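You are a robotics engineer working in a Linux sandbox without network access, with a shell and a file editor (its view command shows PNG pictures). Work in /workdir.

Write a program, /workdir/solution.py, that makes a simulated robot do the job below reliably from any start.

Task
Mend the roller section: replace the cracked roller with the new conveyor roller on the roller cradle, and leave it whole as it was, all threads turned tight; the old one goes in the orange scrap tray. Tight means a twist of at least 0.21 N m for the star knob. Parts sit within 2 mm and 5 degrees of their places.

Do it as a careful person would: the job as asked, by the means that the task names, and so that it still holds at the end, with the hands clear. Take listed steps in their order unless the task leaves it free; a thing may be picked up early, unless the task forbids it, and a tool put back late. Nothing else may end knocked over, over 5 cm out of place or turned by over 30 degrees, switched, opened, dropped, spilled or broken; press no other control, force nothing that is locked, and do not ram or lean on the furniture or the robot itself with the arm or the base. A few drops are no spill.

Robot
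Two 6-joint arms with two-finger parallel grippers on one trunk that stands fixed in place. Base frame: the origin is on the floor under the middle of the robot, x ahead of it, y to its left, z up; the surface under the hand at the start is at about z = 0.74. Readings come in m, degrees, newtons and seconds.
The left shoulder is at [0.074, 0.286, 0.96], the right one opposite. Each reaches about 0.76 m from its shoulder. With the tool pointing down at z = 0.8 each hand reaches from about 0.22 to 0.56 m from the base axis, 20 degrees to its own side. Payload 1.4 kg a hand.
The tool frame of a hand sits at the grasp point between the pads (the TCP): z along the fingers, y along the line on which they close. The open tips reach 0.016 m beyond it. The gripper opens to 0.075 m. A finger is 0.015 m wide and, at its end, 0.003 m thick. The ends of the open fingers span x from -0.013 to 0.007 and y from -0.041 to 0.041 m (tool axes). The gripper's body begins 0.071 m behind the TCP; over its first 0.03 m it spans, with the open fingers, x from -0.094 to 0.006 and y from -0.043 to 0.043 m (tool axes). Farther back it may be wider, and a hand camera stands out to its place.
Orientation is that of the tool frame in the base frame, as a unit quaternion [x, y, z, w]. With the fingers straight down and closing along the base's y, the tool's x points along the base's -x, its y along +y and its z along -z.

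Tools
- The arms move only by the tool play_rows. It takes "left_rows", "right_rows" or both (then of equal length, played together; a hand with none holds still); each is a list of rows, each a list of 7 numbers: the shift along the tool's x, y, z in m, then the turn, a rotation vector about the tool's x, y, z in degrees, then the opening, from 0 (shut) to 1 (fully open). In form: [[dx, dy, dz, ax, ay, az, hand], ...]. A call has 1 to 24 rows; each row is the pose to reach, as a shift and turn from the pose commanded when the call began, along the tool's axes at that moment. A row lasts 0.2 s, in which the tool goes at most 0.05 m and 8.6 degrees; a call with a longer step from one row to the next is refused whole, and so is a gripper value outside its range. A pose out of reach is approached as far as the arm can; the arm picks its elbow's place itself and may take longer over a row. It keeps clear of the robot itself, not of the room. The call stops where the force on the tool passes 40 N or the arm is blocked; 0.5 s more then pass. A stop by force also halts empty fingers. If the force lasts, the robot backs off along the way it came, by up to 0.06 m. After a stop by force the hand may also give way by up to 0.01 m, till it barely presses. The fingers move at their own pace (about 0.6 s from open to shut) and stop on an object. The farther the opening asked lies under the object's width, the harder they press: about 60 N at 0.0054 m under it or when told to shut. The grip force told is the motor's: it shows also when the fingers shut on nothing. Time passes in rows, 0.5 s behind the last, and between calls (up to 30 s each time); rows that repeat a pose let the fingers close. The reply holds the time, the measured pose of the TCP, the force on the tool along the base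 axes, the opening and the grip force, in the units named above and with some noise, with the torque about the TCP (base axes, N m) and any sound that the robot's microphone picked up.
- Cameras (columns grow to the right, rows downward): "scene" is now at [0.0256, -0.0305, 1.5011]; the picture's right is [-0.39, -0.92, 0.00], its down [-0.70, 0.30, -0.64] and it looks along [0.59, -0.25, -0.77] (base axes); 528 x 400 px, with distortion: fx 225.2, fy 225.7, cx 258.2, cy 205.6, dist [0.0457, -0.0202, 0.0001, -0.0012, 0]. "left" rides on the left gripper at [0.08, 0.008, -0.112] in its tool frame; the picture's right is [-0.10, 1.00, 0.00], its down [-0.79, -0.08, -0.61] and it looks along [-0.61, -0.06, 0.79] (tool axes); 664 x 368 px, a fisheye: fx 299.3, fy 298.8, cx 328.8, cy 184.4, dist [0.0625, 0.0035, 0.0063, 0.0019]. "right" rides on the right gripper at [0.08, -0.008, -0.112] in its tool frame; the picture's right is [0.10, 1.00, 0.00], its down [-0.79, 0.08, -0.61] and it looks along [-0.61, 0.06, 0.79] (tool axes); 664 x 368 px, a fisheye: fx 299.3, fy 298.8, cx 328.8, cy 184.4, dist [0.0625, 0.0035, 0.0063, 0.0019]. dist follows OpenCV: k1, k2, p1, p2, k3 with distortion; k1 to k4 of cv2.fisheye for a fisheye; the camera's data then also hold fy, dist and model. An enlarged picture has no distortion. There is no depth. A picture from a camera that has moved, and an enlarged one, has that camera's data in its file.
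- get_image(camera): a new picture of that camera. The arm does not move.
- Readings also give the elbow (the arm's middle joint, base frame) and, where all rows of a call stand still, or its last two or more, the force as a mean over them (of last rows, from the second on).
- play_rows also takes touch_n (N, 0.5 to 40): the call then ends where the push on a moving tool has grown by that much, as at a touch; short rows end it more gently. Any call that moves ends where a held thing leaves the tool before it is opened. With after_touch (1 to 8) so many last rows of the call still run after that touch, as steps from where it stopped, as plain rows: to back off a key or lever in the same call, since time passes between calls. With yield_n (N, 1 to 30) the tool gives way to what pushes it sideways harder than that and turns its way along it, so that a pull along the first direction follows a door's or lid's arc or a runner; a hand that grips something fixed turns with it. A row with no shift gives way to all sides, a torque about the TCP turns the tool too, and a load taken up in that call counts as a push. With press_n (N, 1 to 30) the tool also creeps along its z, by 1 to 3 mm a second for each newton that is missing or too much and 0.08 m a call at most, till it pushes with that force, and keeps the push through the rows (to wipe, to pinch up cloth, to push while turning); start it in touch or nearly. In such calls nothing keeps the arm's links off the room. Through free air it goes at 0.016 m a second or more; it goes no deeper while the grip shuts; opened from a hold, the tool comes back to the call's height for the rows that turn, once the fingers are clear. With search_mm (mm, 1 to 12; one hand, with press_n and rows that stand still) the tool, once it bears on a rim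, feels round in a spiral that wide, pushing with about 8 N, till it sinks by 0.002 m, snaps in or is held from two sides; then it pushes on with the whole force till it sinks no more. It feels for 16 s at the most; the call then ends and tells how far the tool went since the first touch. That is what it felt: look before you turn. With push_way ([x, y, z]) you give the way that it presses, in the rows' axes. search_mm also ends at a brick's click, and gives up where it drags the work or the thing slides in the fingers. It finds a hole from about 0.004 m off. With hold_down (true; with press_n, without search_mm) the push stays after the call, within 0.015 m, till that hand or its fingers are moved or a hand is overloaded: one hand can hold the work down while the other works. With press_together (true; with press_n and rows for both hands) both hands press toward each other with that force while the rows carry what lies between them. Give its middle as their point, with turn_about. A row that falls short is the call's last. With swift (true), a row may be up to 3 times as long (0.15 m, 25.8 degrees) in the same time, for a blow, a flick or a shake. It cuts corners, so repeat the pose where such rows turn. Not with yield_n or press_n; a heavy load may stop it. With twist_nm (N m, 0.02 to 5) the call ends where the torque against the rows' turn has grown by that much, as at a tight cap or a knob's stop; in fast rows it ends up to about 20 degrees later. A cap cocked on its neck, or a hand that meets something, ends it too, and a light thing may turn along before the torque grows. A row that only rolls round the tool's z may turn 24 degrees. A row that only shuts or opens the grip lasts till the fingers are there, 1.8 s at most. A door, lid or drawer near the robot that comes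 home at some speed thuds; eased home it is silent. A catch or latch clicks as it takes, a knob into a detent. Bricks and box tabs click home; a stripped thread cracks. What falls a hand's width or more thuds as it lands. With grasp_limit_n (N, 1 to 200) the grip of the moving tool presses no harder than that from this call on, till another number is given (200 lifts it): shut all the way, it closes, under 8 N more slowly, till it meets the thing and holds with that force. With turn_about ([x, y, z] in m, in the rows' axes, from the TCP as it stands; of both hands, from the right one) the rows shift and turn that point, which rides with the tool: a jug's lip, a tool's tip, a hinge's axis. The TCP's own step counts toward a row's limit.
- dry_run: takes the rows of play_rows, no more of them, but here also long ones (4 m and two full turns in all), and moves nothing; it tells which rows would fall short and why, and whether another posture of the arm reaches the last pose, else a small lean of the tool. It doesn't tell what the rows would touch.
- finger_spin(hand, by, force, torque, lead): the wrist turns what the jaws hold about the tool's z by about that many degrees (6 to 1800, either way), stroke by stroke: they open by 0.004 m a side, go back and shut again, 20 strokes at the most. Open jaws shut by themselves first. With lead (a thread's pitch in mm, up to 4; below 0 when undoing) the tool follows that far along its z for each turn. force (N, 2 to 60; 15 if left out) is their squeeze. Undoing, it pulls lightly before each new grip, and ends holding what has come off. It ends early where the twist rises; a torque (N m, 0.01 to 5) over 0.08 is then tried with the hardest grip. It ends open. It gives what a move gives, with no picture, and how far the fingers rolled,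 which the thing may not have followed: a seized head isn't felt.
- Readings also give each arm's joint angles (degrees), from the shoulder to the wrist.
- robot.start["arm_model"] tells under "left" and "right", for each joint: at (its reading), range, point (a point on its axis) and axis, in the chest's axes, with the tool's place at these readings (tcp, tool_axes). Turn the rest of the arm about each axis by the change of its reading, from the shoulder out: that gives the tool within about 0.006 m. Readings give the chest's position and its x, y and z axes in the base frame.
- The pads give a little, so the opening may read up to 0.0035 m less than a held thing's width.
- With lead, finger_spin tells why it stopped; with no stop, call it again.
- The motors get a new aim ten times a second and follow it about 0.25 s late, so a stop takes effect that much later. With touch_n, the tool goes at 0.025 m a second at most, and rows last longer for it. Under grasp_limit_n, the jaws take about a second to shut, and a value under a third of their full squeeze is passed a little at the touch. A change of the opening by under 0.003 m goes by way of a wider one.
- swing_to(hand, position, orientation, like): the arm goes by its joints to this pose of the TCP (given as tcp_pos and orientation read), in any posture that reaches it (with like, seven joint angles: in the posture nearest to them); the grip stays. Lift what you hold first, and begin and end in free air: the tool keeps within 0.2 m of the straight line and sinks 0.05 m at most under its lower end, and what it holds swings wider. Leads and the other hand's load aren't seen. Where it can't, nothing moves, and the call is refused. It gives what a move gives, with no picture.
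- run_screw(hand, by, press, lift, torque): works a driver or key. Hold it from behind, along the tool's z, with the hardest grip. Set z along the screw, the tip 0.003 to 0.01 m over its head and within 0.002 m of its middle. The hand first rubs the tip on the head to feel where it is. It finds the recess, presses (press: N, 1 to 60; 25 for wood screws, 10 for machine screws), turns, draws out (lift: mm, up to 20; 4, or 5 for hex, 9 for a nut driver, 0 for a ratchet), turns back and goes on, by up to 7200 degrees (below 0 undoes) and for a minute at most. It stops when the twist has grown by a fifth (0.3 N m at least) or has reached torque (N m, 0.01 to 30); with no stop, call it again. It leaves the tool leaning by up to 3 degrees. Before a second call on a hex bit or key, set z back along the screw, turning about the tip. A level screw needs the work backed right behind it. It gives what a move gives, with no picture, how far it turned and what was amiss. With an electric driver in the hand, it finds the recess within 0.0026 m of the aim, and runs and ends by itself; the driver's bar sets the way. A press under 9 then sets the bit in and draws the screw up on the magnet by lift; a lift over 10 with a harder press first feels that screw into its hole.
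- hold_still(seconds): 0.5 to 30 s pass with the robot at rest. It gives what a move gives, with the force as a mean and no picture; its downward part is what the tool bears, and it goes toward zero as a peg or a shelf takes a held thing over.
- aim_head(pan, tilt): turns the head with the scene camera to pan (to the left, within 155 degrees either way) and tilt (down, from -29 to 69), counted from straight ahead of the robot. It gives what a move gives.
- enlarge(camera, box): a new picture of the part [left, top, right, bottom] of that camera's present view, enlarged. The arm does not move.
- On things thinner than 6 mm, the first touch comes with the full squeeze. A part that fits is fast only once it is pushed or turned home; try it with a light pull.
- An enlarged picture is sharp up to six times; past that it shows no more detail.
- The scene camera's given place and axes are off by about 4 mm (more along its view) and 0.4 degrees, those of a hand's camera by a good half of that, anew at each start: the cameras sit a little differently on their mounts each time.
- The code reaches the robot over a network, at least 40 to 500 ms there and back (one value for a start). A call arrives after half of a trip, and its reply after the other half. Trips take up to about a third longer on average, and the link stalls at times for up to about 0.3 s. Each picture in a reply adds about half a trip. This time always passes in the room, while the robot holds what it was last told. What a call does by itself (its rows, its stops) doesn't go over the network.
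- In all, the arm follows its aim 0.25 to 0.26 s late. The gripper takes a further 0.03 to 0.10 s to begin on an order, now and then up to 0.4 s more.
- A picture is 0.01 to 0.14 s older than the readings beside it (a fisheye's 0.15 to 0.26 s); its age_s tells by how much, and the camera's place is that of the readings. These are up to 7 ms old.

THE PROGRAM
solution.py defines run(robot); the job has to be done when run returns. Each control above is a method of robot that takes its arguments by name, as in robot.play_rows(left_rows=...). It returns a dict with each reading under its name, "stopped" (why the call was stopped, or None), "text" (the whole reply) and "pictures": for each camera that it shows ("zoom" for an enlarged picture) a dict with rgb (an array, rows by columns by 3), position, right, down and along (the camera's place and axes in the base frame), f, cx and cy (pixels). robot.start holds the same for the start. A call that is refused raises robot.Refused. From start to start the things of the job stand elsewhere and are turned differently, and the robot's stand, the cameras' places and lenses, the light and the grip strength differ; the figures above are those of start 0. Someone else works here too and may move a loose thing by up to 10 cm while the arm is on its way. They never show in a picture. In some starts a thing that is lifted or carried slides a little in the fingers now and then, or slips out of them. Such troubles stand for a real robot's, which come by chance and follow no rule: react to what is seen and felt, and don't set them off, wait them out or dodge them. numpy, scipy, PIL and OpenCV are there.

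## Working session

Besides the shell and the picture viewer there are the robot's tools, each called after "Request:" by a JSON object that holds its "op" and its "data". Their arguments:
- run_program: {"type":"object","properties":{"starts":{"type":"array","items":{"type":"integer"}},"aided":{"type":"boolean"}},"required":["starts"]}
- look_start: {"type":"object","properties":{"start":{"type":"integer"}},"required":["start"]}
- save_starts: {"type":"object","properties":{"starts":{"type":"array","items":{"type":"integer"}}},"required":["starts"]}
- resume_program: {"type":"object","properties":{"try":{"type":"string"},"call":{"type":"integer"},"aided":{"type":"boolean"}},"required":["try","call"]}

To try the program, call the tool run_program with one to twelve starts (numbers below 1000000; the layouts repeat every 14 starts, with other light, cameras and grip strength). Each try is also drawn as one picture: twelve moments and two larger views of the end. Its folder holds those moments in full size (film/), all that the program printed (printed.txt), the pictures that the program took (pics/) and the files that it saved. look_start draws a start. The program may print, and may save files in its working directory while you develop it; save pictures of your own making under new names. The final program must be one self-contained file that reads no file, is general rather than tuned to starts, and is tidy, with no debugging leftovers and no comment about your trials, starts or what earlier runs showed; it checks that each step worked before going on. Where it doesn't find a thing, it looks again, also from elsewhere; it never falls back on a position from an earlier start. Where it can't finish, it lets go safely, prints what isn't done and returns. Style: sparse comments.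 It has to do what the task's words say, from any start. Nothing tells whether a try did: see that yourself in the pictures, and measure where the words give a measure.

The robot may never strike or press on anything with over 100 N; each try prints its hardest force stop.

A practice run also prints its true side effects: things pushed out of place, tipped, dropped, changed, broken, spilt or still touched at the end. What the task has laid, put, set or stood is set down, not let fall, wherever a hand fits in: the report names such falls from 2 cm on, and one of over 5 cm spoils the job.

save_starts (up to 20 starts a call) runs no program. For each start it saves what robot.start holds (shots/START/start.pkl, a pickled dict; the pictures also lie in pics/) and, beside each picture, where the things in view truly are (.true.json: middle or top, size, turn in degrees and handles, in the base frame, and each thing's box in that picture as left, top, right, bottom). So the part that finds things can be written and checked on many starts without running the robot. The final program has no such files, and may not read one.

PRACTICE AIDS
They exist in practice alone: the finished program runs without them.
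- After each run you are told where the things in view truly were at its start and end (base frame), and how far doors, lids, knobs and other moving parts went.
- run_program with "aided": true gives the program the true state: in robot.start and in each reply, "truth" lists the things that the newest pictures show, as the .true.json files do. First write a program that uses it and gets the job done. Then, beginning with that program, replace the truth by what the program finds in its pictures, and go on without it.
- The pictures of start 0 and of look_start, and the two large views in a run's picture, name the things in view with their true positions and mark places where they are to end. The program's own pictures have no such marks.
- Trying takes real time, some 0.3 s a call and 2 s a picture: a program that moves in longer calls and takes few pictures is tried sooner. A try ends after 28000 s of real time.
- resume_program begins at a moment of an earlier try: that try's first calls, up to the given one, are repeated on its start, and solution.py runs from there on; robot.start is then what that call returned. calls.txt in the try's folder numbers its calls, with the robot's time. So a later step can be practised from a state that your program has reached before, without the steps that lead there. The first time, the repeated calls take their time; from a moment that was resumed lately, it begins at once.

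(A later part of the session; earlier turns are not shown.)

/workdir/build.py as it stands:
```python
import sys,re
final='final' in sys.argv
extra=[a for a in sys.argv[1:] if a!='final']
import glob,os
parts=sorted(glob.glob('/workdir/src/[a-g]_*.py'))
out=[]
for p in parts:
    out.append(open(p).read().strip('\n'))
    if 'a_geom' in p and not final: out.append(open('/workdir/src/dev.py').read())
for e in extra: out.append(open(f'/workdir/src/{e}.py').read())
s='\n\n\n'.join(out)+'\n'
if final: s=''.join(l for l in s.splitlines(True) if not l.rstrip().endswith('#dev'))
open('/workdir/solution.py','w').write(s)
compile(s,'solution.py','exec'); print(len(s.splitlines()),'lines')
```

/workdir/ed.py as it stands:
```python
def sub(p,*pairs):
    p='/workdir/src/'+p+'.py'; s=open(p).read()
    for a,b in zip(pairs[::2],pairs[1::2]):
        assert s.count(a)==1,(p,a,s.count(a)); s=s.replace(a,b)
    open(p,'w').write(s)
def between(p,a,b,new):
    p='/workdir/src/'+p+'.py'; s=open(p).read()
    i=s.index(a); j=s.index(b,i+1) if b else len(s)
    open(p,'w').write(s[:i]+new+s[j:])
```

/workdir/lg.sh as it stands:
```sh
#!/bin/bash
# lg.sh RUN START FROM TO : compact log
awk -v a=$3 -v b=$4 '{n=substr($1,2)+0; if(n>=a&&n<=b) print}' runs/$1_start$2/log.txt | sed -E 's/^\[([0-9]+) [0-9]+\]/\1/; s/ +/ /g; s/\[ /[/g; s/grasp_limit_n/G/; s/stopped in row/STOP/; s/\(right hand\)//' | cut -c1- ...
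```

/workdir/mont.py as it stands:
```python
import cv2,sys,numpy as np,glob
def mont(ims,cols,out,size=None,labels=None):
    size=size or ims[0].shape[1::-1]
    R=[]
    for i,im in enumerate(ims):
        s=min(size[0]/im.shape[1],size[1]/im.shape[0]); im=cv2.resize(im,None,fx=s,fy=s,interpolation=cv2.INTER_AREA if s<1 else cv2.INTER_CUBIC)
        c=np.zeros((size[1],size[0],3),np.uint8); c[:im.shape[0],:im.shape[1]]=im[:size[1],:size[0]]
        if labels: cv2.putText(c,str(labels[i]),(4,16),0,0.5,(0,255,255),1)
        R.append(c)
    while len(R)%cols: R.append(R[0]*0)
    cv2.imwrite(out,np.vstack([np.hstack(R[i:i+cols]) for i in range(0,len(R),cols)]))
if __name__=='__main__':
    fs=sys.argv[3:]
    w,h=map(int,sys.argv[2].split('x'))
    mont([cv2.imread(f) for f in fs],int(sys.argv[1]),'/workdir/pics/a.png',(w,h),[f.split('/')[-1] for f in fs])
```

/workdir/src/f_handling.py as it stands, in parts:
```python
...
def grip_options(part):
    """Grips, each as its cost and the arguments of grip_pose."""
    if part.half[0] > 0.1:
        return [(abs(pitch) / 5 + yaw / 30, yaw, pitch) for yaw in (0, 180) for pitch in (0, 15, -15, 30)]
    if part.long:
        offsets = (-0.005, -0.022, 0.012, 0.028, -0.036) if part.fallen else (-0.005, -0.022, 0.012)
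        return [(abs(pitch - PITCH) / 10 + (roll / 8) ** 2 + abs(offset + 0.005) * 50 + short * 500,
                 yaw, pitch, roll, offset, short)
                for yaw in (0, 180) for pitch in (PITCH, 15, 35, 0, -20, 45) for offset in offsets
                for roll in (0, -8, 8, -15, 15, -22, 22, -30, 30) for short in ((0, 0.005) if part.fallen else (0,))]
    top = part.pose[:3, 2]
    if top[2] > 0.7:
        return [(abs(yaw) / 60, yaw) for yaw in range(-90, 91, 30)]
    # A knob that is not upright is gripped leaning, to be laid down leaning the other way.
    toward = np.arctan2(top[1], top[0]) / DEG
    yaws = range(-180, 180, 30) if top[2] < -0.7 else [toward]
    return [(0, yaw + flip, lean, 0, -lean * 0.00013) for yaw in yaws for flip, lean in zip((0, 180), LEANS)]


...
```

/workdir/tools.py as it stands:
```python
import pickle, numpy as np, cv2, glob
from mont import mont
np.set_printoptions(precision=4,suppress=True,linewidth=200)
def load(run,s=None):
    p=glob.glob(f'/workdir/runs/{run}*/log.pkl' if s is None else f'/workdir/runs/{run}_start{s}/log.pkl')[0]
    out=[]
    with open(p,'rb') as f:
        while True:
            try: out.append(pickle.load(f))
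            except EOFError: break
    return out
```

```bash
cd /workdir; cat > ev.sh <<'E'
#!/bin/bash
# ev.sh RUN START : events
grep -E 'DROP|TROUBLE|found|see |grip plan|free place|filled|hop [0-9]+ True|strokes' runs/$1_start$2/log.txt | sed -E 's/^\[([0-9]+) [0-9]+\] +/\1 /; s/ +/ /g; s/\[ /[/g; s/\.0\b//g; s/cracked roller/old/; s/new roller/new/; s/star knob/knob/; s/guide rail/rail/; s/scrap tray/tray/' | awk -v a=${3:-0} -v b=${4:-9999} '$1>=a&&$1<=b' | cut -c1-${5:-110}
E
chmod +x ev.sh; ./ev.sh 025 2 90; echo; ./ev.sh 025 10 90
```

```text
96 DROP knob [-82.7 -0.1 54.3] y-149.6 p0.2 r-0.3
98 TROUBLE the knob slipped out of the fingers
105 found tray [4.7 311.6 -39] y-0 p-0.6 r0 up 1.00 False 1.31
106 found new [-132 -206.4 -40.7] y77.2 p-0.1 r0 up 1.00 False 1.35
108 found knob [-113.2 -3.6 -30] y129.5 p0.4 r0.6 up -1.00 True 1.33
108 grip plan right knob 0.58 [0 43 0 -5.6] gap 10.42 slack 43.96
109 grip plan right knob 0.58 [0 43 0 -5.6] gap 10.42 slack 43.96
112 see knob [-100.6 -4.7 -44.8] y-176.3 p1 r-0.3 up -1.00
112 grip plan right knob 20.66 [0 43 0 -5.6] gap -0.41 slack 45.91
114 see knob [-106.8 -5.2 -40.6] y-174.5 p1 r-0.1 up -1.00
122 free place knob 2.10 [-270 -30 -40] 0
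129 see knob [-238.3 -37.2 -30.3] y160.6 p-1.2 r-2 up -1.00
153 DROP rail [-80.9 -2.3 52.3] y89.8 p0.2 r-0.2
155 TROUBLE the rail slipped out of the fingers
162 found tray [4.8 311.6 -39.2] y-0 p-0.5 r0 up 1.00 False 1.29
163 found new [-133.1 -205.1 -38.3] y76.9 p-0.6 r0 up 1.00 False 1.40
165 found rail [-170.9 5.6 -40.3] y95.7 p0.2 r0 up 1.00 False 1.49
167 found knob [-237.6 -32 -37.6] y-140.2 p0 r0 up 1.00 False 1.42
167 grip plan right rail 0.00 [0 0] gap 20.66 slack 43.42
168 grip plan right rail 0.00 [0 0] gap 20.66 slack 43.42
171 see rail [-171.7 3.3 -36.2] y95.7 p-0.6 r0 up 1.00
171 grip plan right rail 0.00 [0 0] gap 24.73 slack 42.35
173 see rail [-171.9 4 -37.6] y95.6 p-0.2 r0 up 1.00
179 free place rail 1.57 [-140 50 -40] 90
186 see rail [-139 48.6 -37.8] y89.8 p-0.4 r0 up 1.00
200 DROP old [-20.3 -27 21] y0.1 p-13.1 r-0.3
202 TROUBLE the old slipped out of the fingers
209 found tray [4.4 311.4 -38.5] y-0 p-0.7 r0 up 1.00 False 1.28
210 found new [-132.2 -206.1 -40.2] y77 p-0.3 r0 up 1.00 False 1.36
211 filled 0.00 1.11
212 found old [14.8 -32 -39.4] y-2.5 p-25.6 r0 up 0.90 True 1.09
213 found rail [-137.2 50.5 -40.6] y89.9 p-0 r0 up 1.00 False 1.49
214 found knob [-237.8 -31.9 -36.8] y-140.3 p0 r0 up 1.00 False 1.41
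214 grip plan right old 6.93 [0 35 0 -36 0] gap 2.44 slack 30.47
215 grip plan right old 6.93 [0 35 0 -36 0] gap 2.44 slack 30.47
218 see old [-5.1 -27.6 -10.5] y-2.9 p-28.5 r0 up 0.88
218 grip plan right old 2.26 [0 35 0 -22 0] gap 11.17 slack 21.51
220 see old [-4.7 -27.6 -11.1] y-3.1 p-28.1 r0 up 0.88
226 free place old 5.40 [-150 300 -37.5] 90
233 see old [-147.8 300.2 -35.3] y89.5 p0.9 r0 up 1.00
233 grip plan left old 0.00 [180 25 0 -5 0] gap 20.24 slack 40.53
247 grip plan left old 0.00 [180 25 0 -5 0] gap 20.24 slack 45.28
249 see old [-143.3 305 -38.3] y89.3 p1 r0 up 1.00
249 grip plan left old 0.00 [180 25 0 -5 0] gap 17.29 slack 43.86
251 see old [-145 300.6 -40.7] y89.3 p-1.1 r0 up 1.00
260 see tray [4.2 307.8 -33] y-0.6 p-1.8 r0 up 1.00
262 see tray [2.7 307.3 -33.5] y-0.6 p-1.8 r0 up 1.00
271 found tray [4.5 310.4 -38.2] y0.1 p-0.7 r0 up 1.00 False 1.33
272 found new [-130.1 -207.8 -44.1] y77.2 p0.1 r0 up 1.00 False 1.36
273 filled 0.18 1.13
274 found rail [-137.4 50.4 -40.3] y90 p0.2 r0 up 1.00 False 1.48
275 found knob [-236.5 -32.4 -39.9] y-140.2 p0 r0 up 1.00 False 1.42
275 grip plan right new 0.36 [0 25 0 -5 0] gap 11.41 slack 37.71
276 grip plan right new 0.36 [0 25 0 -5 0] gap 11.41 slack 37.71
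279 see new [-130.3 -202.2 -41.5] y77.8 p2.7 r0 up 1.00
279 grip plan right new 0.08 [0 25 0 -5 0] gap 13.35 slack 37.15
281 see new [-130.8 -204.8 -39] y77.7 p1.1 r0 up 1.00
308 hop 0 True [55 -25.8 -4.6]
312 grip plan right rail 0.00 [0 0] gap 19.03 slack 33.85
313 grip plan right rail 0.00 [0 0] gap 19.03 slack 33.85
315 see rail [-138.6 48.7 -37.2] y89.8 p-0.5 r0 up 1.00
315 grip plan right rail 0.00 [0 0] gap 18.17 slack 33.02
317 see rail [-139.1 50.4 -41] y89.7 p0.2 r0 up 1.00
341 hop 0 True [-60.2 -0.2 35.5]
352 grip plan right knob 1.00 [-60] gap 18.10 slack 27.52
353 grip plan right knob 1.00 [-60] gap 18.10 slack 27.52
356 see knob [-236.9 -33.2 -39.5] y-140.3 p0 r0 up 1.00
356 grip plan right knob 1.00 [-60] gap 18.46 slack 27.55
358 see knob [-236.5 -32.9 -40] y-140.1 p0 r0 up 1.00
378 hop 0 True [-60.5 -0.1 38.5]
453 strokes 9

91 DROP knob [-83.2 0.4 54.5] y-150.1 p-0 r-0.3
93 TROUBLE the knob slipped out of the fingers
100 found tray [2.5 310.4 -35.7] y0.1 p-1.1 r0 up 1.00 False 1.36
101 found new [-14.8 -414.5 -33.5] y34.1 p-0.3 r0 up 1.00 False 1.35
103 found knob [-124.5 -0.2 -29.3] y-173.8 p0 r0 up 1.00 False 1.48
103 grip plan right knob 19.83 [0] gap -0.33 slack 40.97
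104 grip plan right knob 19.83 [0] gap -0.33 slack 40.97
107 see knob [-120 -1.5 -36.5] y-173.1 p0 r0 up 1.00
107 grip plan right knob 74.35 [90] gap -5.16 slack 44.72
109 see knob [-118.7 -3.1 -38] y-173.5 p0 r0 up 1.00
116 free place knob 0.00 [-200 -30 -40] 0
123 see knob [-201.8 -30.2 -40.2] y97 p0 r0 up 1.00
139 DROP rail [-60.9 -0.2 45.7] y90 p-0.2 r0.2
141 TROUBLE the rail slipped out of the fingers
148 found tray [3.3 310.8 -36.7] y0.1 p-1 r0 up 1.00 False 1.37
149 found new [-14.8 -414.4 -33.4] y34.1 p-0.3 r0 up 1.00 False 1.34
150 found rail [-58.7 0.1 7.7] y89.5 p-1.1 r0 up 1.00 True 1.26
151 found knob [-203.8 -28 -32.4] y36.6 p0 r0 up 1.00 False 1.50
171 free place rail 2.00 [-140 60 -40] 90
178 see rail [-141.1 57.3 -37.7] y89.9 p-0.5 r0 up 1.00
191 DROP old [-43.1 -26.5 35.1] y-0 p-12.7 r-0.4
193 TROUBLE the old slipped out of the fingers
200 found tray [3.2 310.7 -36.8] y0 p-0.9 r0 up 1.00 False 1.34
201 found new [-15 -414.3 -33.3] y34.2 p-0.2 r0 up 1.00 False 1.33
202 filled 0.00 0.97
204 found old [8.9 -45.8 -36.1] y27.8 p-26.5 r0 up 0.89 True 1.14
205 found rail [-139.7 59.3 -40.3] y89.8 p-0.1 r0 up 1.00 False 1.50
206 found knob [-202.5 -28.7 -35.6] y36.2 p0 r0 up 1.00 False 1.50
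206 grip plan right old 33.41 [0 45 -15 -5 5] gap -0.84 slack 58.34
207 grip plan right old 33.41 [0 45 -15 -5 5] gap -0.84 slack 58.34
210 see old [-9 -40.1 -10.3] y25.7 p-29.6 r0 up 0.87
210 grip plan right old 6.70 [0 45 0 12 0] gap 3.23 slack 45.66
212 see old [-11.9 -41 -6.3] y26.2 p-29.9 r0 up 0.87
220 free place old 5.98 [-160 350 -37.5] 60
227 see old [-163.3 352.1 -34.7] y59.8 p0.1 r0 up 1.00
227 grip plan left old 0.00 [0 25 0 -5 0] gap 20.81 slack 34.17
242 grip plan left old 0.00 [0 25 0 -5 0] gap 20.81 slack 30.60
244 see old [-166.3 353.2 -41.6] y58.8 p-0.7 r0 up 1.00
244 grip plan left old 0.03 [0 25 0 -5 0] gap 13.98 slack 32.03
246 see old [-164.6 353.3 -40.4] y58.6 p-1 r0 up 1.00
254 see tray [5.4 308 -34.2] y-1 p-2.1 r0 up 1.00
256 see tray [4.5 308.9 -33.2] y-1.3 p-2.1 r0 up 1.00
265 found tray [3.7 310.9 -37.1] y0.1 p-1 r0 up 1.00 False 1.37
266 found new [-14.7 -414.5 -33.6] y34.2 p-0.3 r0 up 1.00 False 1.33
267 filled 0.20 1.01
268 found rail [-139.6 59.3 -40.3] y89.8 p-0.1 r0 up 1.00 False 1.50
269 found knob [-204 -28 -32.6] y36.6 p0 r0 up 1.00 False 1.50
269 grip plan right new 0.28 [0 25 0 -5 0] gap 11.80 slack 34.20
270 grip plan right new 0.28 [0 25 0 -5 0] gap 11.80 slack 34.20
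273 see new [-14.5 -419.4 -37.3] y34.2 p-0 r0 up 1.00
273 grip plan right new 0.00 [0 25 0 -5 0] gap 18.16 slack 33.89
275 see new [-16.1 -421.7 -37.3] y34 p0.9 r0 up 1.00
303 hop 0 True [55 -25.7 -4.9]
307 grip plan right rail 0.00 [0 0] gap 20.53 slack 41.85
308 grip plan right rail 0.00 [0 0] gap 20.53 slack 41.85
310 see rail [-140.4 58.3 -39.5] y89.8 p-0.2 r0 up 1.00
310 grip plan right rail 0.00 [0 0] gap 21.27 slack 41.84
312 see rail [-140.8 57.6 -38.6] y89.8 p-0.4 r0 up 1.00
341 hop 0 True [-60.7 -0.5 35.5]
352 grip plan right knob 0.00 [0] gap 25.36 slack 51.93
353 grip plan right knob 0.00 [0] gap 25.36 slack 51.93
355 see knob [-201.9 -30.1 -36] y36.7 p0 r0 up 1.00
355 grip plan right knob 0.00 [0] gap 22.00 slack 52.65
357 see knob [-202.1 -30.1 -37.8] y36.9 p0 r0 up 1.00
373 hop 0 True [-59.4 0.1 37.9]
445 strokes 9
```

```bash
cd /workdir; python3 - <<'E'
from ed import *
sub('f_handling','''return [(abs(yaw) / 60, yaw) for yaw in range(-90, 91, 30)]''','''return [(abs(yaw) / 60, yaw) for yaw in range(-150, 151, 30)]''')
E
python3 build.py x9
```

```text
1701 lines
```

Request:
{"op": "run_program", "data": {"starts": [1,3,4,5,6,7,8,9,11,12], "aided": true}}

```text
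start 1: the program ran to its end; ended at 1150 s after 624 calls; force stops 0; side effects: none; picture: runs/026_start1/film.png
truly, at the start (base frame, m): conveyor roller middle [0.515, -0.023, 0.785], turned -90.0 degrees; conveyor roller middle [0.515, -0.074, 0.785], turned -90.0 degrees; conveyor roller middle [0.515, -0.125, 0.785], turned -90.0 degrees; conveyor roller middle [0.662, -0.376, 0.752], turned -171.0 degrees; conveyor roller middle [0.515, -0.226, 0.785], turned -90.0 degrees; conveyor roller middle [0.515, -0.277, 0.785], turned -90.0 degrees; guide rail middle [0.455, -0.15, 0.8], turned -90.0 degrees; guide rail middle [0.575, -0.15, 0.8], turned -90.0 degrees; star knob middle [0.455, -0.15, 0.82], turned -90.0 degrees; star knob middle [0.575, -0.15, 0.82], turned -90.0 degrees; cracked roller middle [0.515, -0.175, 0.785], turned -90.0 degrees; orange scrap tray top [0.515, 0.16, 0.744], turned -90.0 degrees; bearing box middle [0.24, 0.01, 0.757], turned -95.0 degrees; photo eye box middle [0.28, -0.41, 0.755], turned -98.0 degrees; scrap tray middle [0.515, 0.16, 0.757], turned -90.0 degrees; roller cradle middle [0.515, -0.45, 0.749], turned -90.0 degrees
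truly, at the end (base frame, m): conveyor roller middle [0.515, -0.023, 0.785], turned -90.0 degrees; conveyor roller middle [0.515, -0.074, 0.785], turned -90.0 degrees; conveyor roller middle [0.515, -0.125, 0.785], turned -90.0 degrees; conveyor roller middle [0.516, -0.176, 0.785], turned -90.0 degrees; conveyor roller middle [0.515, -0.226, 0.785], turned -90.0 degrees; conveyor roller middle [0.515, -0.277, 0.785], turned -90.0 degrees; guide rail middle [0.455, -0.15, 0.8], turned -90.0 degrees; guide rail middle [0.575, -0.15, 0.8], turned -90.0 degrees; star knob middle [0.455, -0.15, 0.82], turned 99.0 degrees; star knob middle [0.575, -0.15, 0.82], turned -125.0 degrees; cracked roller middle [0.517, 0.159, 0.756], turned -90.0 degrees; orange scrap tray top [0.515, 0.16, 0.744], turned -90.0 degrees; photo eye box middle [0.28, -0.41, 0.755], turned -98.0 degrees

start 3: the program ran to its end; ended at 457 s after 257 calls; force stops 0; side effects: none; picture: runs/026_start3/film.png
truly, at the start (base frame, m): conveyor roller middle [0.515, -0.073, 0.785], turned -90.0 degrees; conveyor roller middle [0.515, -0.124, 0.785], turned -90.0 degrees; conveyor roller middle [0.515, -0.175, 0.785], turned -90.0 degrees; conveyor roller middle [0.522, -0.602, 0.752], turned -45.0 degrees; conveyor roller middle [0.515, -0.276, 0.785], turned -90.0 degrees; conveyor roller middle [0.515, -0.327, 0.785], turned -90.0 degrees; guide rail middle [0.455, -0.2, 0.8], turned -90.0 degrees; guide rail middle [0.575, -0.2, 0.8], turned -90.0 degrees; star knob middle [0.455, -0.2, 0.82], turned -90.0 degrees; star knob middle [0.575, -0.2, 0.82], turned -90.0 degrees; cracked roller middle [0.515, -0.225, 0.785], turned -90.0 degrees; orange scrap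 tray top [0.515, 0.11, 0.744], turned -90.0 degrees; bearing box middle [0.24, -0.04, 0.757], turned -95.0 degrees; photo eye box middle [0.28, -0.46, 0.755], turned -98.0 degrees; scrap tray middle [0.515, 0.11, 0.757], turned -90.0 degrees; roller cradle middle [0.515, -0.5, 0.749], turned -90.0 degrees
truly, at the end (base frame, m): conveyor roller middle [0.515, -0.073, 0.785], turned -90.0 degrees; conveyor roller middle [0.515, -0.124, 0.785], turned -90.0 degrees; conveyor roller middle [0.515, -0.175, 0.785], turned -90.0 degrees; conveyor roller middle [0.522, -0.602, 0.752], turned -45.0 degrees; conveyor roller middle [0.515, -0.276, 0.785], turned -90.0 degrees; conveyor roller middle [0.515, -0.327, 0.785], turned -90.0 degrees; guide rail middle [0.455, -0.2, 0.8], turned -90.0 degrees; guide rail middle [0.575, -0.2, 0.8], turned -90.0 degrees; star knob middle [0.411, -0.192, 0.756], turned 86.0 degrees; star knob middle [0.575, -0.2, 0.82], turned -90.0 degrees; cracked roller middle [0.515, -0.225, 0.785], turned -90.0 degrees; orange scrap tray top [0.515, 0.11, 0.744], turned -90.0 degrees; photo eye box middle [0.28, -0.46, 0.755], turned -98.0 degrees
Stopped because the star knob is not in sight. Not done: take the star knob off; take the guide rail off; take the cracked roller out; lay it in the scrap tray; put the new roller in; put the guide rail on; screw the star knob on; tighten it; tighten the far star knob

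start 4: the program ran to its end; ended at 905 s after 468 calls; force stops 0; side effects: none; picture: runs/026_start4/film.png
truly, at the start (base frame, m): conveyor roller middle [0.515, -0.073, 0.785], turned -90.0 degrees; conveyor roller middle [0.515, -0.124, 0.785], turned -90.0 degrees; conveyor roller middle [0.515, -0.175, 0.785], turned -90.0 degrees; conveyor roller middle [0.64, -0.361, 0.752], turned -179.0 degrees; conveyor roller middle [0.515, -0.276, 0.785], turned -90.0 degrees; conveyor roller middle [0.515, -0.327, 0.785], turned -90.0 degrees; guide rail middle [0.455, -0.2, 0.8], turned -90.0 degrees; guide rail middle [0.575, -0.2, 0.8], turned -90.0 degrees; star knob middle [0.455, -0.2, 0.82], turned -90.0 degrees; star knob middle [0.575, -0.2, 0.82], turned -90.0 degrees; cracked roller middle [0.515, -0.225, 0.785], turned -90.0 degrees; orange scrap tray top [0.515, 0.11, 0.744], turned -90.0 degrees; bearing box middle [0.24, -0.04, 0.757], turned -95.0 degrees; photo eye box middle [0.28, -0.46, 0.755], turned -98.0 degrees; scrap tray middle [0.515, 0.11, 0.757], turned -90.0 degrees; roller cradle middle [0.515, -0.5, 0.749], turned -90.0 degrees
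truly, at the end (base frame, m): conveyor roller middle [0.516, -0.073, 0.785], turned -90.0 degrees; conveyor roller middle [0.515, -0.124, 0.785], turned -90.0 degrees; conveyor roller middle [0.515, -0.174, 0.785], turned -90.0 degrees; conveyor roller middle [0.516, -0.225, 0.785], turned -90.0 degrees; conveyor roller middle [0.515, -0.276, 0.785], turned -90.0 degrees; conveyor roller middle [0.515, -0.327, 0.785], turned -90.0 degrees; guide rail middle [0.455, -0.2, 0.8], turned -90.0 degrees; guide rail middle [0.575, -0.2, 0.8], turned -90.0 degrees; star knob middle [0.348, -0.241, 0.756], turned -134.0 degrees; star knob middle [0.575, -0.2, 0.82], turned -90.0 degrees; cracked roller middle [0.516, 0.109, 0.757], turned -90.0 degrees; orange scrap tray top [0.515, 0.11, 0.744], turned -90.0 degrees; photo eye box middle [0.28, -0.46, 0.755], turned -98.0 degrees
Stopped because the right arm has no way to its goal. Not done: screw the star knob on; tighten it; tighten the far star knob

start 5: the program ran to its end; ended at 1373 s after 755 calls; force stops 0; side effects: none; picture: runs/026_start5/film.png
truly, at the start (base frame, m): conveyor roller middle [0.515, 0.027, 0.785], turned -90.0 degrees; conveyor roller middle [0.515, -0.024, 0.785], turned -90.0 degrees; conveyor roller middle [0.515, -0.075, 0.785], turned -90.0 degrees; conveyor roller middle [0.328, -0.141, 0.752], turned 19.0 degrees; conveyor roller middle [0.515, -0.176, 0.785], turned -90.0 degrees; conveyor roller middle [0.515, -0.227, 0.785], turned -90.0 degrees; guide rail middle [0.455, -0.1, 0.8], turned -90.0 degrees; guide rail middle [0.575, -0.1, 0.8], turned -90.0 degrees; star knob middle [0.455, -0.1, 0.82], turned -90.0 degrees; star knob middle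 [0.575, -0.1, 0.82], turned -90.0 degrees; cracked roller middle [0.515, -0.125, 0.785], turned -90.0 degrees; orange scrap tray top [0.515, 0.21, 0.744], turned -90.0 degrees; bearing box middle [0.24, 0.06, 0.757], turned -95.0 degrees; photo eye box middle [0.28, -0.36, 0.755], turned -98.0 degrees; scrap tray middle [0.515, 0.21, 0.757], turned -90.0 degrees; roller cradle middle [0.515, -0.4, 0.749], turned -90.0 degrees
truly, at the end (base frame, m): conveyor roller middle [0.515, 0.027, 0.785], turned -90.0 degrees; conveyor roller middle [0.515, -0.024, 0.785], turned -90.0 degrees; conveyor roller middle [0.515, -0.075, 0.785], turned -90.0 degrees; conveyor roller middle [0.516, -0.125, 0.785], turned -90.0 degrees; conveyor roller middle [0.515, -0.176, 0.785], turned -90.0 degrees; conveyor roller middle [0.515, -0.227, 0.785], turned -90.0 degrees; guide rail middle [0.455, -0.1, 0.8], turned -90.0 degrees; guide rail middle [0.575, -0.1, 0.8], turned -90.0 degrees; star knob middle [0.455, -0.1, 0.82], turned 41.0 degrees; star knob middle [0.575, -0.1, 0.82], turned -122.0 degrees; cracked roller middle [0.516, 0.21, 0.756], turned 90.0 degrees; orange scrap tray top [0.515, 0.21, 0.744], turned -90.0 degrees; photo eye box middle [0.28, -0.36, 0.755], turned -98.0 degrees

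start 6: the program ran to its end; ended at 699 s after 317 calls; force stops 4, the hardest at 44 N; side effects: none; picture: runs/026_start6/film.png
truly, at the start (base frame, m): conveyor roller middle [0.515, -0.023, 0.785], turned -90.0 degrees; conveyor roller middle [0.515, -0.074, 0.785], turned -90.0 degrees; conveyor roller middle [0.515, -0.125, 0.785], turned -90.0 degrees; conveyor roller middle [0.611, -0.451, 0.752], turned 170.0 degrees; conveyor roller middle [0.515, -0.226, 0.785], turned -90.0 degrees; conveyor roller middle [0.515, -0.277, 0.785], turned -90.0 degrees; guide rail middle [0.455, -0.15, 0.8], turned -90.0 degrees; guide rail middle [0.575, -0.15, 0.8], turned -90.0 degrees; star knob middle [0.455, -0.15, 0.82], turned -90.0 degrees; star knob middle [0.575, -0.15, 0.82], turned -90.0 degrees; cracked roller middle [0.515, -0.175, 0.785], turned -90.0 degrees; orange scrap tray top [0.515, 0.16, 0.744], turned -90.0 degrees; bearing box middle [0.24, 0.01, 0.757], turned -95.0 degrees; photo eye box middle [0.28, -0.41, 0.755], turned -98.0 degrees; scrap tray middle [0.515, 0.16, 0.757], turned -90.0 degrees; roller cradle middle [0.515, -0.45, 0.749], turned -90.0 degrees
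truly, at the end (base frame, m): conveyor roller middle [0.515, -0.023, 0.785], turned -90.0 degrees; conveyor roller middle [0.515, -0.074, 0.785], turned -90.0 degrees; conveyor roller middle [0.515, -0.125, 0.785], turned -90.0 degrees; conveyor roller middle [0.611, -0.451, 0.752], turned 170.0 degrees; conveyor roller middle [0.515, -0.226, 0.785], turned -90.0 degrees; conveyor roller middle [0.515, -0.277, 0.785], turned -90.0 degrees; guide rail middle [0.434, -0.151, 0.754], turned -90.0 degrees; guide rail middle [0.575, -0.15, 0.8], turned -90.0 degrees; star knob middle [0.381, -0.179, 0.756], turned 91.0 degrees; star knob middle [0.575, -0.15, 0.82], turned -90.0 degrees; cracked roller middle [0.515, -0.175, 0.785], turned -90.0 degrees; orange scrap tray top [0.515, 0.16, 0.744], turned -90.0 degrees; photo eye box middle [0.28, -0.41, 0.755], turned -98.0 degrees
Stopped because the right arm stopped in row 2 (right hand): the force on the tool passed its limit at 44 N (the readings are from after the stop); the commanded pose is now the measured one. Not done: take the guide rail off; take the cracked roller out; lay it in the scrap tray; put the new roller in; put the guide rail on; screw the star knob on; tighten it; tighten the far star knob

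start 7: the program ran to its end; ended at 1084 s after 578 calls; force stops 0; side effects: none; picture: runs/026_start7/film.png
truly, at the start (base frame, m): conveyor roller middle [0.515, 0.027, 0.785], turned -90.0 degrees; conveyor roller middle [0.515, -0.024, 0.785], turned -90.0 degrees; conveyor roller middle [0.515, -0.075, 0.785], turned -90.0 degrees; conveyor roller middle [0.671, -0.376, 0.752], turned 66.0 degrees; conveyor roller middle [0.515, -0.176, 0.785], turned -90.0 degrees; conveyor roller middle [0.515, -0.227, 0.785], turned -90.0 degrees; guide rail middle [0.455, -0.1, 0.8], turned -90.0 degrees; guide rail middle [0.575, -0.1, 0.8], turned -90.0 degrees; star knob middle [0.455, -0.1, 0.82], turned -90.0 degrees; star knob middle [0.575, -0.1, 0.82], turned -90.0 degrees; cracked roller middle [0.515, -0.125, 0.785], turned -90.0 degrees; orange scrap tray top [0.515, 0.21, 0.744], turned -90.0 degrees; bearing box middle [0.24, 0.06, 0.757], turned -95.0 degrees; photo eye box middle [0.28, -0.36, 0.755], turned -98.0 degrees; scrap tray middle [0.515, 0.21, 0.757], turned -90.0 degrees; roller cradle middle [0.515, -0.4, 0.749], turned -90.0 degrees
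truly, at the end (base frame, m): conveyor roller middle [0.515, 0.027, 0.785], turned -90.0 degrees; conveyor roller middle [0.515, -0.024, 0.785], turned -90.0 degrees; conveyor roller middle [0.515, -0.075, 0.785], turned -90.0 degrees; conveyor roller middle [0.516, -0.126, 0.785], turned 90.0 degrees; conveyor roller middle [0.515, -0.176, 0.785], turned -90.0 degrees; conveyor roller middle [0.515, -0.227, 0.785], turned -90.0 degrees; guide rail middle [0.455, -0.1, 0.8], turned -90.0 degrees; guide rail middle [0.575, -0.1, 0.8], turned -90.0 degrees; star knob middle [0.455, -0.1, 0.82], turned -11.0 degrees; star knob middle [0.575, -0.1, 0.82], turned -128.0 degrees; cracked roller middle [0.516, 0.211, 0.756], turned -90.0 degrees; orange scrap tray top [0.515, 0.21, 0.744], turned -90.0 degrees; photo eye box middle [0.28, -0.36, 0.755], turned -98.0 degrees

start 8: the program ran to its end; ended at 827 s after 351 calls; force stops 0; side effects: section knob0 is still touched; picture: runs/026_start8/film.png
truly, at the start (base frame, m): conveyor roller middle [0.515, -0.023, 0.785], turned -90.0 degrees; conveyor roller middle [0.515, -0.074, 0.785], turned -90.0 degrees; conveyor roller middle [0.515, -0.125, 0.785], turned -90.0 degrees; conveyor roller middle [0.35, -0.205, 0.752], turned -157.0 degrees; conveyor roller middle [0.515, -0.226, 0.785], turned -90.0 degrees; conveyor roller middle [0.515, -0.277, 0.785], turned -90.0 degrees; guide rail middle [0.455, -0.15, 0.8], turned -90.0 degrees; guide rail middle [0.575, -0.15, 0.8], turned -90.0 degrees; star knob middle [0.455, -0.15, 0.82], turned -90.0 degrees; star knob middle [0.575, -0.15, 0.82], turned -90.0 degrees; cracked roller middle [0.515, -0.175, 0.785], turned -90.0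 degrees; orange scrap tray top [0.515, 0.16, 0.744], turned -90.0 degrees; bearing box middle [0.24, 0.01, 0.757], turned -95.0 degrees; photo eye box middle [0.28, -0.41, 0.755], turned -98.0 degrees; scrap tray middle [0.515, 0.16, 0.757], turned -90.0 degrees; roller cradle middle [0.515, -0.45, 0.749], turned -90.0 degrees
truly, at the end (base frame, m): conveyor roller middle [0.515, -0.023, 0.785], turned -90.0 degrees; conveyor roller middle [0.515, -0.074, 0.785], turned -90.0 degrees; conveyor roller middle [0.515, -0.125, 0.785], turned -90.0 degrees; conveyor roller middle [0.344, -0.208, 0.753], turned -157.0 degrees; conveyor roller middle [0.515, -0.226, 0.785], turned -90.0 degrees; conveyor roller middle [0.515, -0.277, 0.785], turned -90.0 degrees; guide rail middle [0.455, -0.15, 0.8], turned -90.0 degrees; guide rail middle [0.575, -0.15, 0.8], turned -90.0 degrees; star knob middle [0.12, -0.067, 0.15], turned -84.0 degrees; star knob middle [0.575, -0.15, 0.82], turned -90.0 degrees; cracked roller middle [0.515, -0.175, 0.785], turned -90.0 degrees; orange scrap tray top [0.515, 0.16, 0.744], turned -90.0 degrees; photo eye box middle [0.28, -0.41, 0.755], turned -98.0 degrees
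Stopped because the star knob is not in sight. Not done: take the star knob off; take the guide rail off; take the cracked roller out; lay it in the scrap tray; put the new roller in; put the guide rail on; screw the star knob on; tighten it; tighten the far star knob

start 9: the program ran to its end; ended at 872 s after 461 calls; force stops 0; side effects: none; picture: runs/026_start9/film.png
truly, at the start (base frame, m): conveyor roller middle [0.515, 0.027, 0.785], turned -90.0 degrees; conveyor roller middle [0.515, -0.024, 0.785], turned -90.0 degrees; conveyor roller middle [0.515, -0.075, 0.785], turned -90.0 degrees; conveyor roller middle [0.4, -0.311, 0.752], turned 59.0 degrees; conveyor roller middle [0.515, -0.176, 0.785], turned -90.0 degrees; conveyor roller middle [0.515, -0.227, 0.785], turned -90.0 degrees; guide rail middle [0.455, -0.1, 0.8], turned -90.0 degrees; guide rail middle [0.575, -0.1, 0.8], turned -90.0 degrees; star knob middle [0.455, -0.1, 0.82], turned -90.0 degrees; star knob middle [0.575, -0.1, 0.82], turned -90.0 degrees; cracked roller middle [0.515, -0.125, 0.785], turned -90.0 degrees; orange scrap tray top [0.515, 0.21, 0.744], turned -90.0 degrees; bearing box middle [0.24, 0.06, 0.757], turned -95.0 degrees; photo eye box middle [0.28, -0.36, 0.755], turned -98.0 degrees; scrap tray middle [0.515, 0.21, 0.757], turned -90.0 degrees; roller cradle middle [0.515, -0.4, 0.749], turned -90.0 degrees
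truly, at the end (base frame, m): conveyor roller middle [0.515, 0.027, 0.785], turned -90.0 degrees; conveyor roller middle [0.515, -0.024, 0.785], turned -90.0 degrees; conveyor roller middle [0.515, -0.075, 0.785], turned -90.0 degrees; conveyor roller middle [0.516, -0.125, 0.785], turned 90.0 degrees; conveyor roller middle [0.515, -0.176, 0.785], turned -90.0 degrees; conveyor roller middle [0.515, -0.227, 0.785], turned -90.0 degrees; guide rail middle [0.361, -0.086, 0.778], turned -46.0 degrees; guide rail middle [0.575, -0.1, 0.8], turned -90.0 degrees; star knob middle [0.283, -0.119, 0.75], turned -109.0 degrees; star knob middle [0.575, -0.1, 0.82], turned -90.0 degrees; cracked roller middle [0.516, 0.209, 0.757], turned 90.0 degrees; orange scrap tray top [0.515, 0.21, 0.744], turned -90.0 degrees; photo eye box middle [0.28, -0.36, 0.755], turned -98.0 degrees
Stopped because the guide rail does not lie still. Not done: put the guide rail on; screw the star knob on; tighten it; tighten the far star knob

start 11: the program ran to its end; ended at 655 s after 295 calls; force stops 1, the hardest at 46 N; side effects: none; picture: runs/026_start11/film.png
truly, at the start (base frame, m): conveyor roller middle [0.515, -0.023, 0.785], turned -90.0 degrees; conveyor roller middle [0.515, -0.074, 0.785], turned -90.0 degrees; conveyor roller middle [0.515, -0.125, 0.785], turned -90.0 degrees; conveyor roller middle [0.53, -0.529, 0.752], turned -148.0 degrees; conveyor roller middle [0.515, -0.226, 0.785], turned -90.0 degrees; conveyor roller middle [0.515, -0.277, 0.785], turned -90.0 degrees; guide rail middle [0.455, -0.15, 0.8], turned -90.0 degrees; guide rail middle [0.575, -0.15, 0.8], turned -90.0 degrees; star knob middle [0.455, -0.15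, 0.82], turned -90.0 degrees; star knob middle [0.575, -0.15, 0.82], turned -90.0 degrees; cracked roller middle [0.515, -0.175, 0.785], turned -90.0 degrees; orange scrap tray top [0.515, 0.16, 0.744], turned -90.0 degrees; bearing box middle [0.24, 0.01, 0.757], turned -95.0 degrees; photo eye box middle [0.28, -0.41, 0.755], turned -98.0 degrees; scrap tray middle [0.515, 0.16, 0.757], turned -90.0 degrees; roller cradle middle [0.515, -0.448, 0.749], turned -90.0 degrees
truly, at the end (base frame, m): conveyor roller middle [0.515, -0.023, 0.785], turned -90.0 degrees; conveyor roller middle [0.515, -0.074, 0.785], turned -90.0 degrees; conveyor roller middle [0.515, -0.125, 0.785], turned -90.0 degrees; conveyor roller middle [0.53, -0.529, 0.752], turned -148.0 degrees; conveyor roller middle [0.515, -0.226, 0.785], turned -90.0 degrees; conveyor roller middle [0.515, -0.277, 0.785], turned -90.0 degrees; guide rail middle [0.403, -0.15, 0.749], turned -90.0 degrees; guide rail middle [0.575, -0.15, 0.8], turned -90.0 degrees; star knob middle [0.324, -0.176, 0.75], turned -77.0 degrees; star knob middle [0.575, -0.15, 0.82], turned -90.0 degrees; cracked roller middle [0.515, -0.175, 0.785], turned -90.0 degrees; orange scrap tray top [0.515, 0.16, 0.744], turned -90.0 degrees; photo eye box middle [0.28, -0.41, 0.755], turned -98.0 degrees
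Stopped because the guide rail is not where it was. Not done: take the guide rail off; take the cracked roller out; lay it in the scrap tray; put the new roller in; put the guide rail on; screw the star knob on; tighten it; tighten the far star knob

start 12: the program ran to its end; ended at 416 s after 167 calls; force stops 0; side effects: none; picture: runs/026_start12/film.png
truly, at the start (base frame, m): conveyor roller middle [0.515, -0.073, 0.785], turned -90.0 degrees; conveyor roller middle [0.515, -0.124, 0.785], turned -90.0 degrees; conveyor roller middle [0.515, -0.175, 0.785], turned -90.0 degrees; conveyor roller middle [0.39, -0.559, 0.752], turned 135.0 degrees; conveyor roller middle [0.515, -0.276, 0.785], turned -90.0 degrees; conveyor roller middle [0.515, -0.327, 0.785], turned -90.0 degrees; guide rail middle [0.455, -0.2, 0.8], turned -90.0 degrees; guide rail middle [0.575, -0.2, 0.8], turned -90.0 degrees; star knob middle [0.455, -0.2, 0.82], turned -90.0 degrees; star knob middle [0.575, -0.2, 0.82], turned -90.0 degrees; cracked roller middle [0.515, -0.225, 0.785], turned -90.0 degrees; orange scrap tray top [0.515, 0.11, 0.744], turned -90.0 degrees; bearing box middle [0.24, -0.04, 0.757], turned -95.0 degrees; photo eye box middle [0.28, -0.46, 0.755], turned -98.0 degrees; scrap tray middle [0.515, 0.11, 0.757], turned -90.0 degrees; roller cradle middle [0.515, -0.5, 0.749], turned -90.0 degrees
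truly, at the end (base frame, m): conveyor roller middle [0.515, -0.073, 0.785], turned -90.0 degrees; conveyor roller middle [0.515, -0.124, 0.785], turned -90.0 degrees; conveyor roller middle [0.515, -0.175, 0.785], turned -90.0 degrees; conveyor roller middle [0.39, -0.559, 0.752], turned 135.0 degrees; conveyor roller middle [0.515, -0.276, 0.785], turned -90.0 degrees; conveyor roller middle [0.515, -0.327, 0.785], turned -90.0 degrees; guide rail middle [0.455, -0.2, 0.8], turned -90.0 degrees; guide rail middle [0.575, -0.2, 0.8], turned -90.0 degrees; star knob middle [0.324, -0.203, 0.756], turned 89.0 degrees; star knob middle [0.575, -0.2, 0.82], turned -90.0 degrees; cracked roller middle [0.515, -0.225, 0.785], turned -90.0 degrees; orange scrap tray top [0.515, 0.11, 0.744], turned -90.0 degrees; photo eye box middle [0.28, -0.46, 0.755], turned -98.0 degrees
Stopped because the star knob is not where it was. Not done: take the star knob off; take the guide rail off; take the cracked roller out; lay it in the scrap tray; put the new roller in; put the guide rail on; screw the star knob on; tighten it; tighten the far star knob
```

```bash
cd /workdir; sed -i 's/| awk/| grep -vE "found (tray|new)|filled" | awk/' ev.sh; for s in 3 12 8; do echo "== $s"; ./ev.sh 026 $s 90 200 100 | grep -v "grip plan" | head -24; done
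```

```text
== 3
94 DROP knob [-83.2 0.2 54.8] y-150.3 p-0.2 r0.1
96 TROUBLE the knob slipped out of the fingers
126 found knob [-104.1 6.9 -35.2] y-93.4 p-78.5 r11.5 up 0.00 True 1.18
130 see knob [-80.8 10.5 -49.4] y-45.8 p-0.3 r1.6 up -1.00
132 TROUBLE the knob is not where it was
146 found knob [-108 9.5 -27] y-83.3 p-82.3 r7.6 up -0.02 True 1.02
150 see knob [-104.8 8.7 -41.4] y-142 p-89.6 r0.2 up -0.01
150 TROUBLE the knob is out of reach of the right arm
183 found knob [-115 12.1 -14.2] y-72 p-81.6 r8 up -0.05 True 0.91
187 see knob [-77.9 10.3 -58] y-150.7 p0 r0 up 1.00
189 TROUBLE the knob is not where it was
== 12
91 DROP knob [-82 -0.7 55.7] y-149.9 p0.1 r-0.3
93 TROUBLE the knob slipped out of the fingers
103 found knob [-193.9 -1.3 -26.6] y-90.8 p81.8 r8.2 up -0.00 True 1.29
107 TROUBLE the knob is not where it was
117 found knob [-193.8 -1.3 -26.7] y-90.7 p81.9 r8.1 up -0.00 True 1.29
121 TROUBLE the knob is not where it was
131 found knob [-193.8 -1.3 -26.7] y-90.7 p81.8 r8.2 up -0.00 True 1.27
135 TROUBLE the knob is not where it was
145 found knob [-193.8 -1.3 -26.8] y-90.9 p81.7 r8.3 up -0.00 True 1.29
149 TROUBLE the knob is not where it was
159 found knob [-194.2 -1.1 -26.1] y-91.7 p82.1 r7.9 up -0.00 True 1.27
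163 TROUBLE the knob is not where it was
== 8
91 DROP knob [-83.3 0.2 53.6] y-150 p-0.1 r-0.2
93 TROUBLE the knob slipped out of the fingers
148 TROUBLE the knob is not in sight
199 TROUBLE the knob is not in sight
```

```bash
cd /workdir; grep -E "fit#" runs/026_start12/log.txt | awk '{n=substr($1,2)+0} n>=103&&n<=107' | cut -c1-70 | head -20;  grep -E "fit#" runs/026_start3/log.txt | awk '{n=substr($1,2)+0} n>=130&&n<=132' | cut -c1-70 | head; python3 show.py 026 s12 p103 p107 s3 p126 p130 p132 s8 p99 c=3 w=600
```

```text
[103 209] fit#17 find star knob 0.33/23
[103 209] fit#18 find star knob 0.34/24
[103 209] fit#19 find star knob 0.86/55
[107 228] fit#20 sight 0.90/241
[107 228] fit#21 find star knob 0.35/25
[107 228] fit#22 find star knob 0.30/21
[107 228] fit#23 find star knob 0.33/21
[107 228] fit#24 find star knob 0.19/13
[107 228] fit#25 find star knob 0.21/14
[107 228] fit#26 find star knob 0.08/5
[107 228] fit#27 find star knob 0.20/14
[107 228] fit#28 find star knob 0.20/13
[107 228] fit#29 find star knob 0.17/11
[107 228] fit#30 find star knob 0.37/26
[107 228] fit#31 find star knob 0.27/18
[107 228] fit#32 find star knob 0.33/21
[130 244] fit#69 sight 0.88/292
[130 244] fit#70 find star knob 0.45/29
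[130 244] fit#71 find star knob 0.36/23
[130 244] fit#72 find star knob 0.55/35
[130 244] fit#73 find star knob 0.35/23
[130 244] fit#74 find star knob 0.47/33
[130 244] fit#75 find star knob 0.35/21
[130 244] fit#76 find star knob 0.54/35
[130 244] fit#77 find star knob 0.55/36
[130 244] fit#78 find star knob 0.51/33
```

```bash
cd /workdir; python3 show.py 026 s12 19 23 s3 72 p132 s8 p99 c=3 w=660; cp pics/a.png pics/b.png; python3 - <<'E'
from tools import *
L=load('026',8)
for k,kw,o in L:
    if k not in('note','start') and 'truth' in o:
        t=[t for t in o['truth'] if t['name']=='star knob']
        n=list(o['pictures'].values())
        if n and 92<n[0]['number']<101: print(n[0]['number'],[(np.round(x['centre'],3),x['tilt']) for x in t])
E
./lg.sh 026 8 88 95 130
```

```text
99 [(array([ 0.12 , -0.067,  0.15 ]), 180), (array([ 0.575, -0.15 ,  0.82 ]), 0)]
100 [(array([ 0.12 , -0.067,  0.15 ]), 180), (array([ 0.575, -0.15 ,  0.82 ]), 0)]
88 r [-60.3 -0.9 56.2] y119.6 p0.1 r-0.1 lag [-0.3 -0.9 -0.6 0.1 -0.0 -0.4] F [0.2 0.2 -0.8] Mz -0.06 w 30.4/22 swift=True 
89 r [-61.0 -1.4 61.9] y119.6 p0.1 r0.2 lag [-1.0 -1.4 -2.9 -0.0 0.2 -0.4] F [0.3 0.4 -0.3] Mz -0.03 w 30.4/22 
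90 r [-61.1 -1.7 62.2] y119.6 p0.1 r0.2 lag [-1.1 -1.7 -3.8 -0.0 0.2 -0.4] F [-0.3 0.2 0.1] Mz -0.01 w 30.4/22 
91 r [-83.2 0.0 65.0] y119.8 p0.2 r-0.1 lag [0.0 -0.1 -0.9 0.2 -0.0 -0.2] F [2.3 1.5 -0.7] Mz 0.01 w 30.4/22 
91 DROP star knob [-83.3 0.2 53.6] y-150.0 p-0.1 r-0.2
92 r [-83.5 -0.0 64.7] y119.9 p-0.2 r-0.0 lag [-0.3 -0.0 -1.1 -0.2 -0.1 -0.1] F [-0.1 0.7 -0.7] Mz 0.03 w 59.5/0 
93 r [-82.7 0.5 67.6] y119.6 p-0.2 r-0.4 lag [0.6 0.5 2.1 0.1 -0.4 -0.3] F [1.2 0.1 -0.1] Mz 0.01 w 0.0/0 heard: thud
93 TROUBLE the star knob slipped out of the fingers
94 r [-83.0 0.7 67.0] y119.6 p-0.2 r-0.4 lag [0.2 0.6 1.0 0.0 -0.3 -0.2] F [-0.2 -0.5 0.4] Mz -0.01 w 14.8/0 
95 r [-82.8 0.7 105.5] y119.6 p-0.1 r-0.3 lag [0.2 -0.0 -1.5 -0.0 0.2 0.0] F [0.1 -0.5 0.2] Mz -0.01 w 14.8/0 
95 travel right [-205.3 -230.9 174.6] y-19.8 p0.0 r0.0 merit mm -0.00
```

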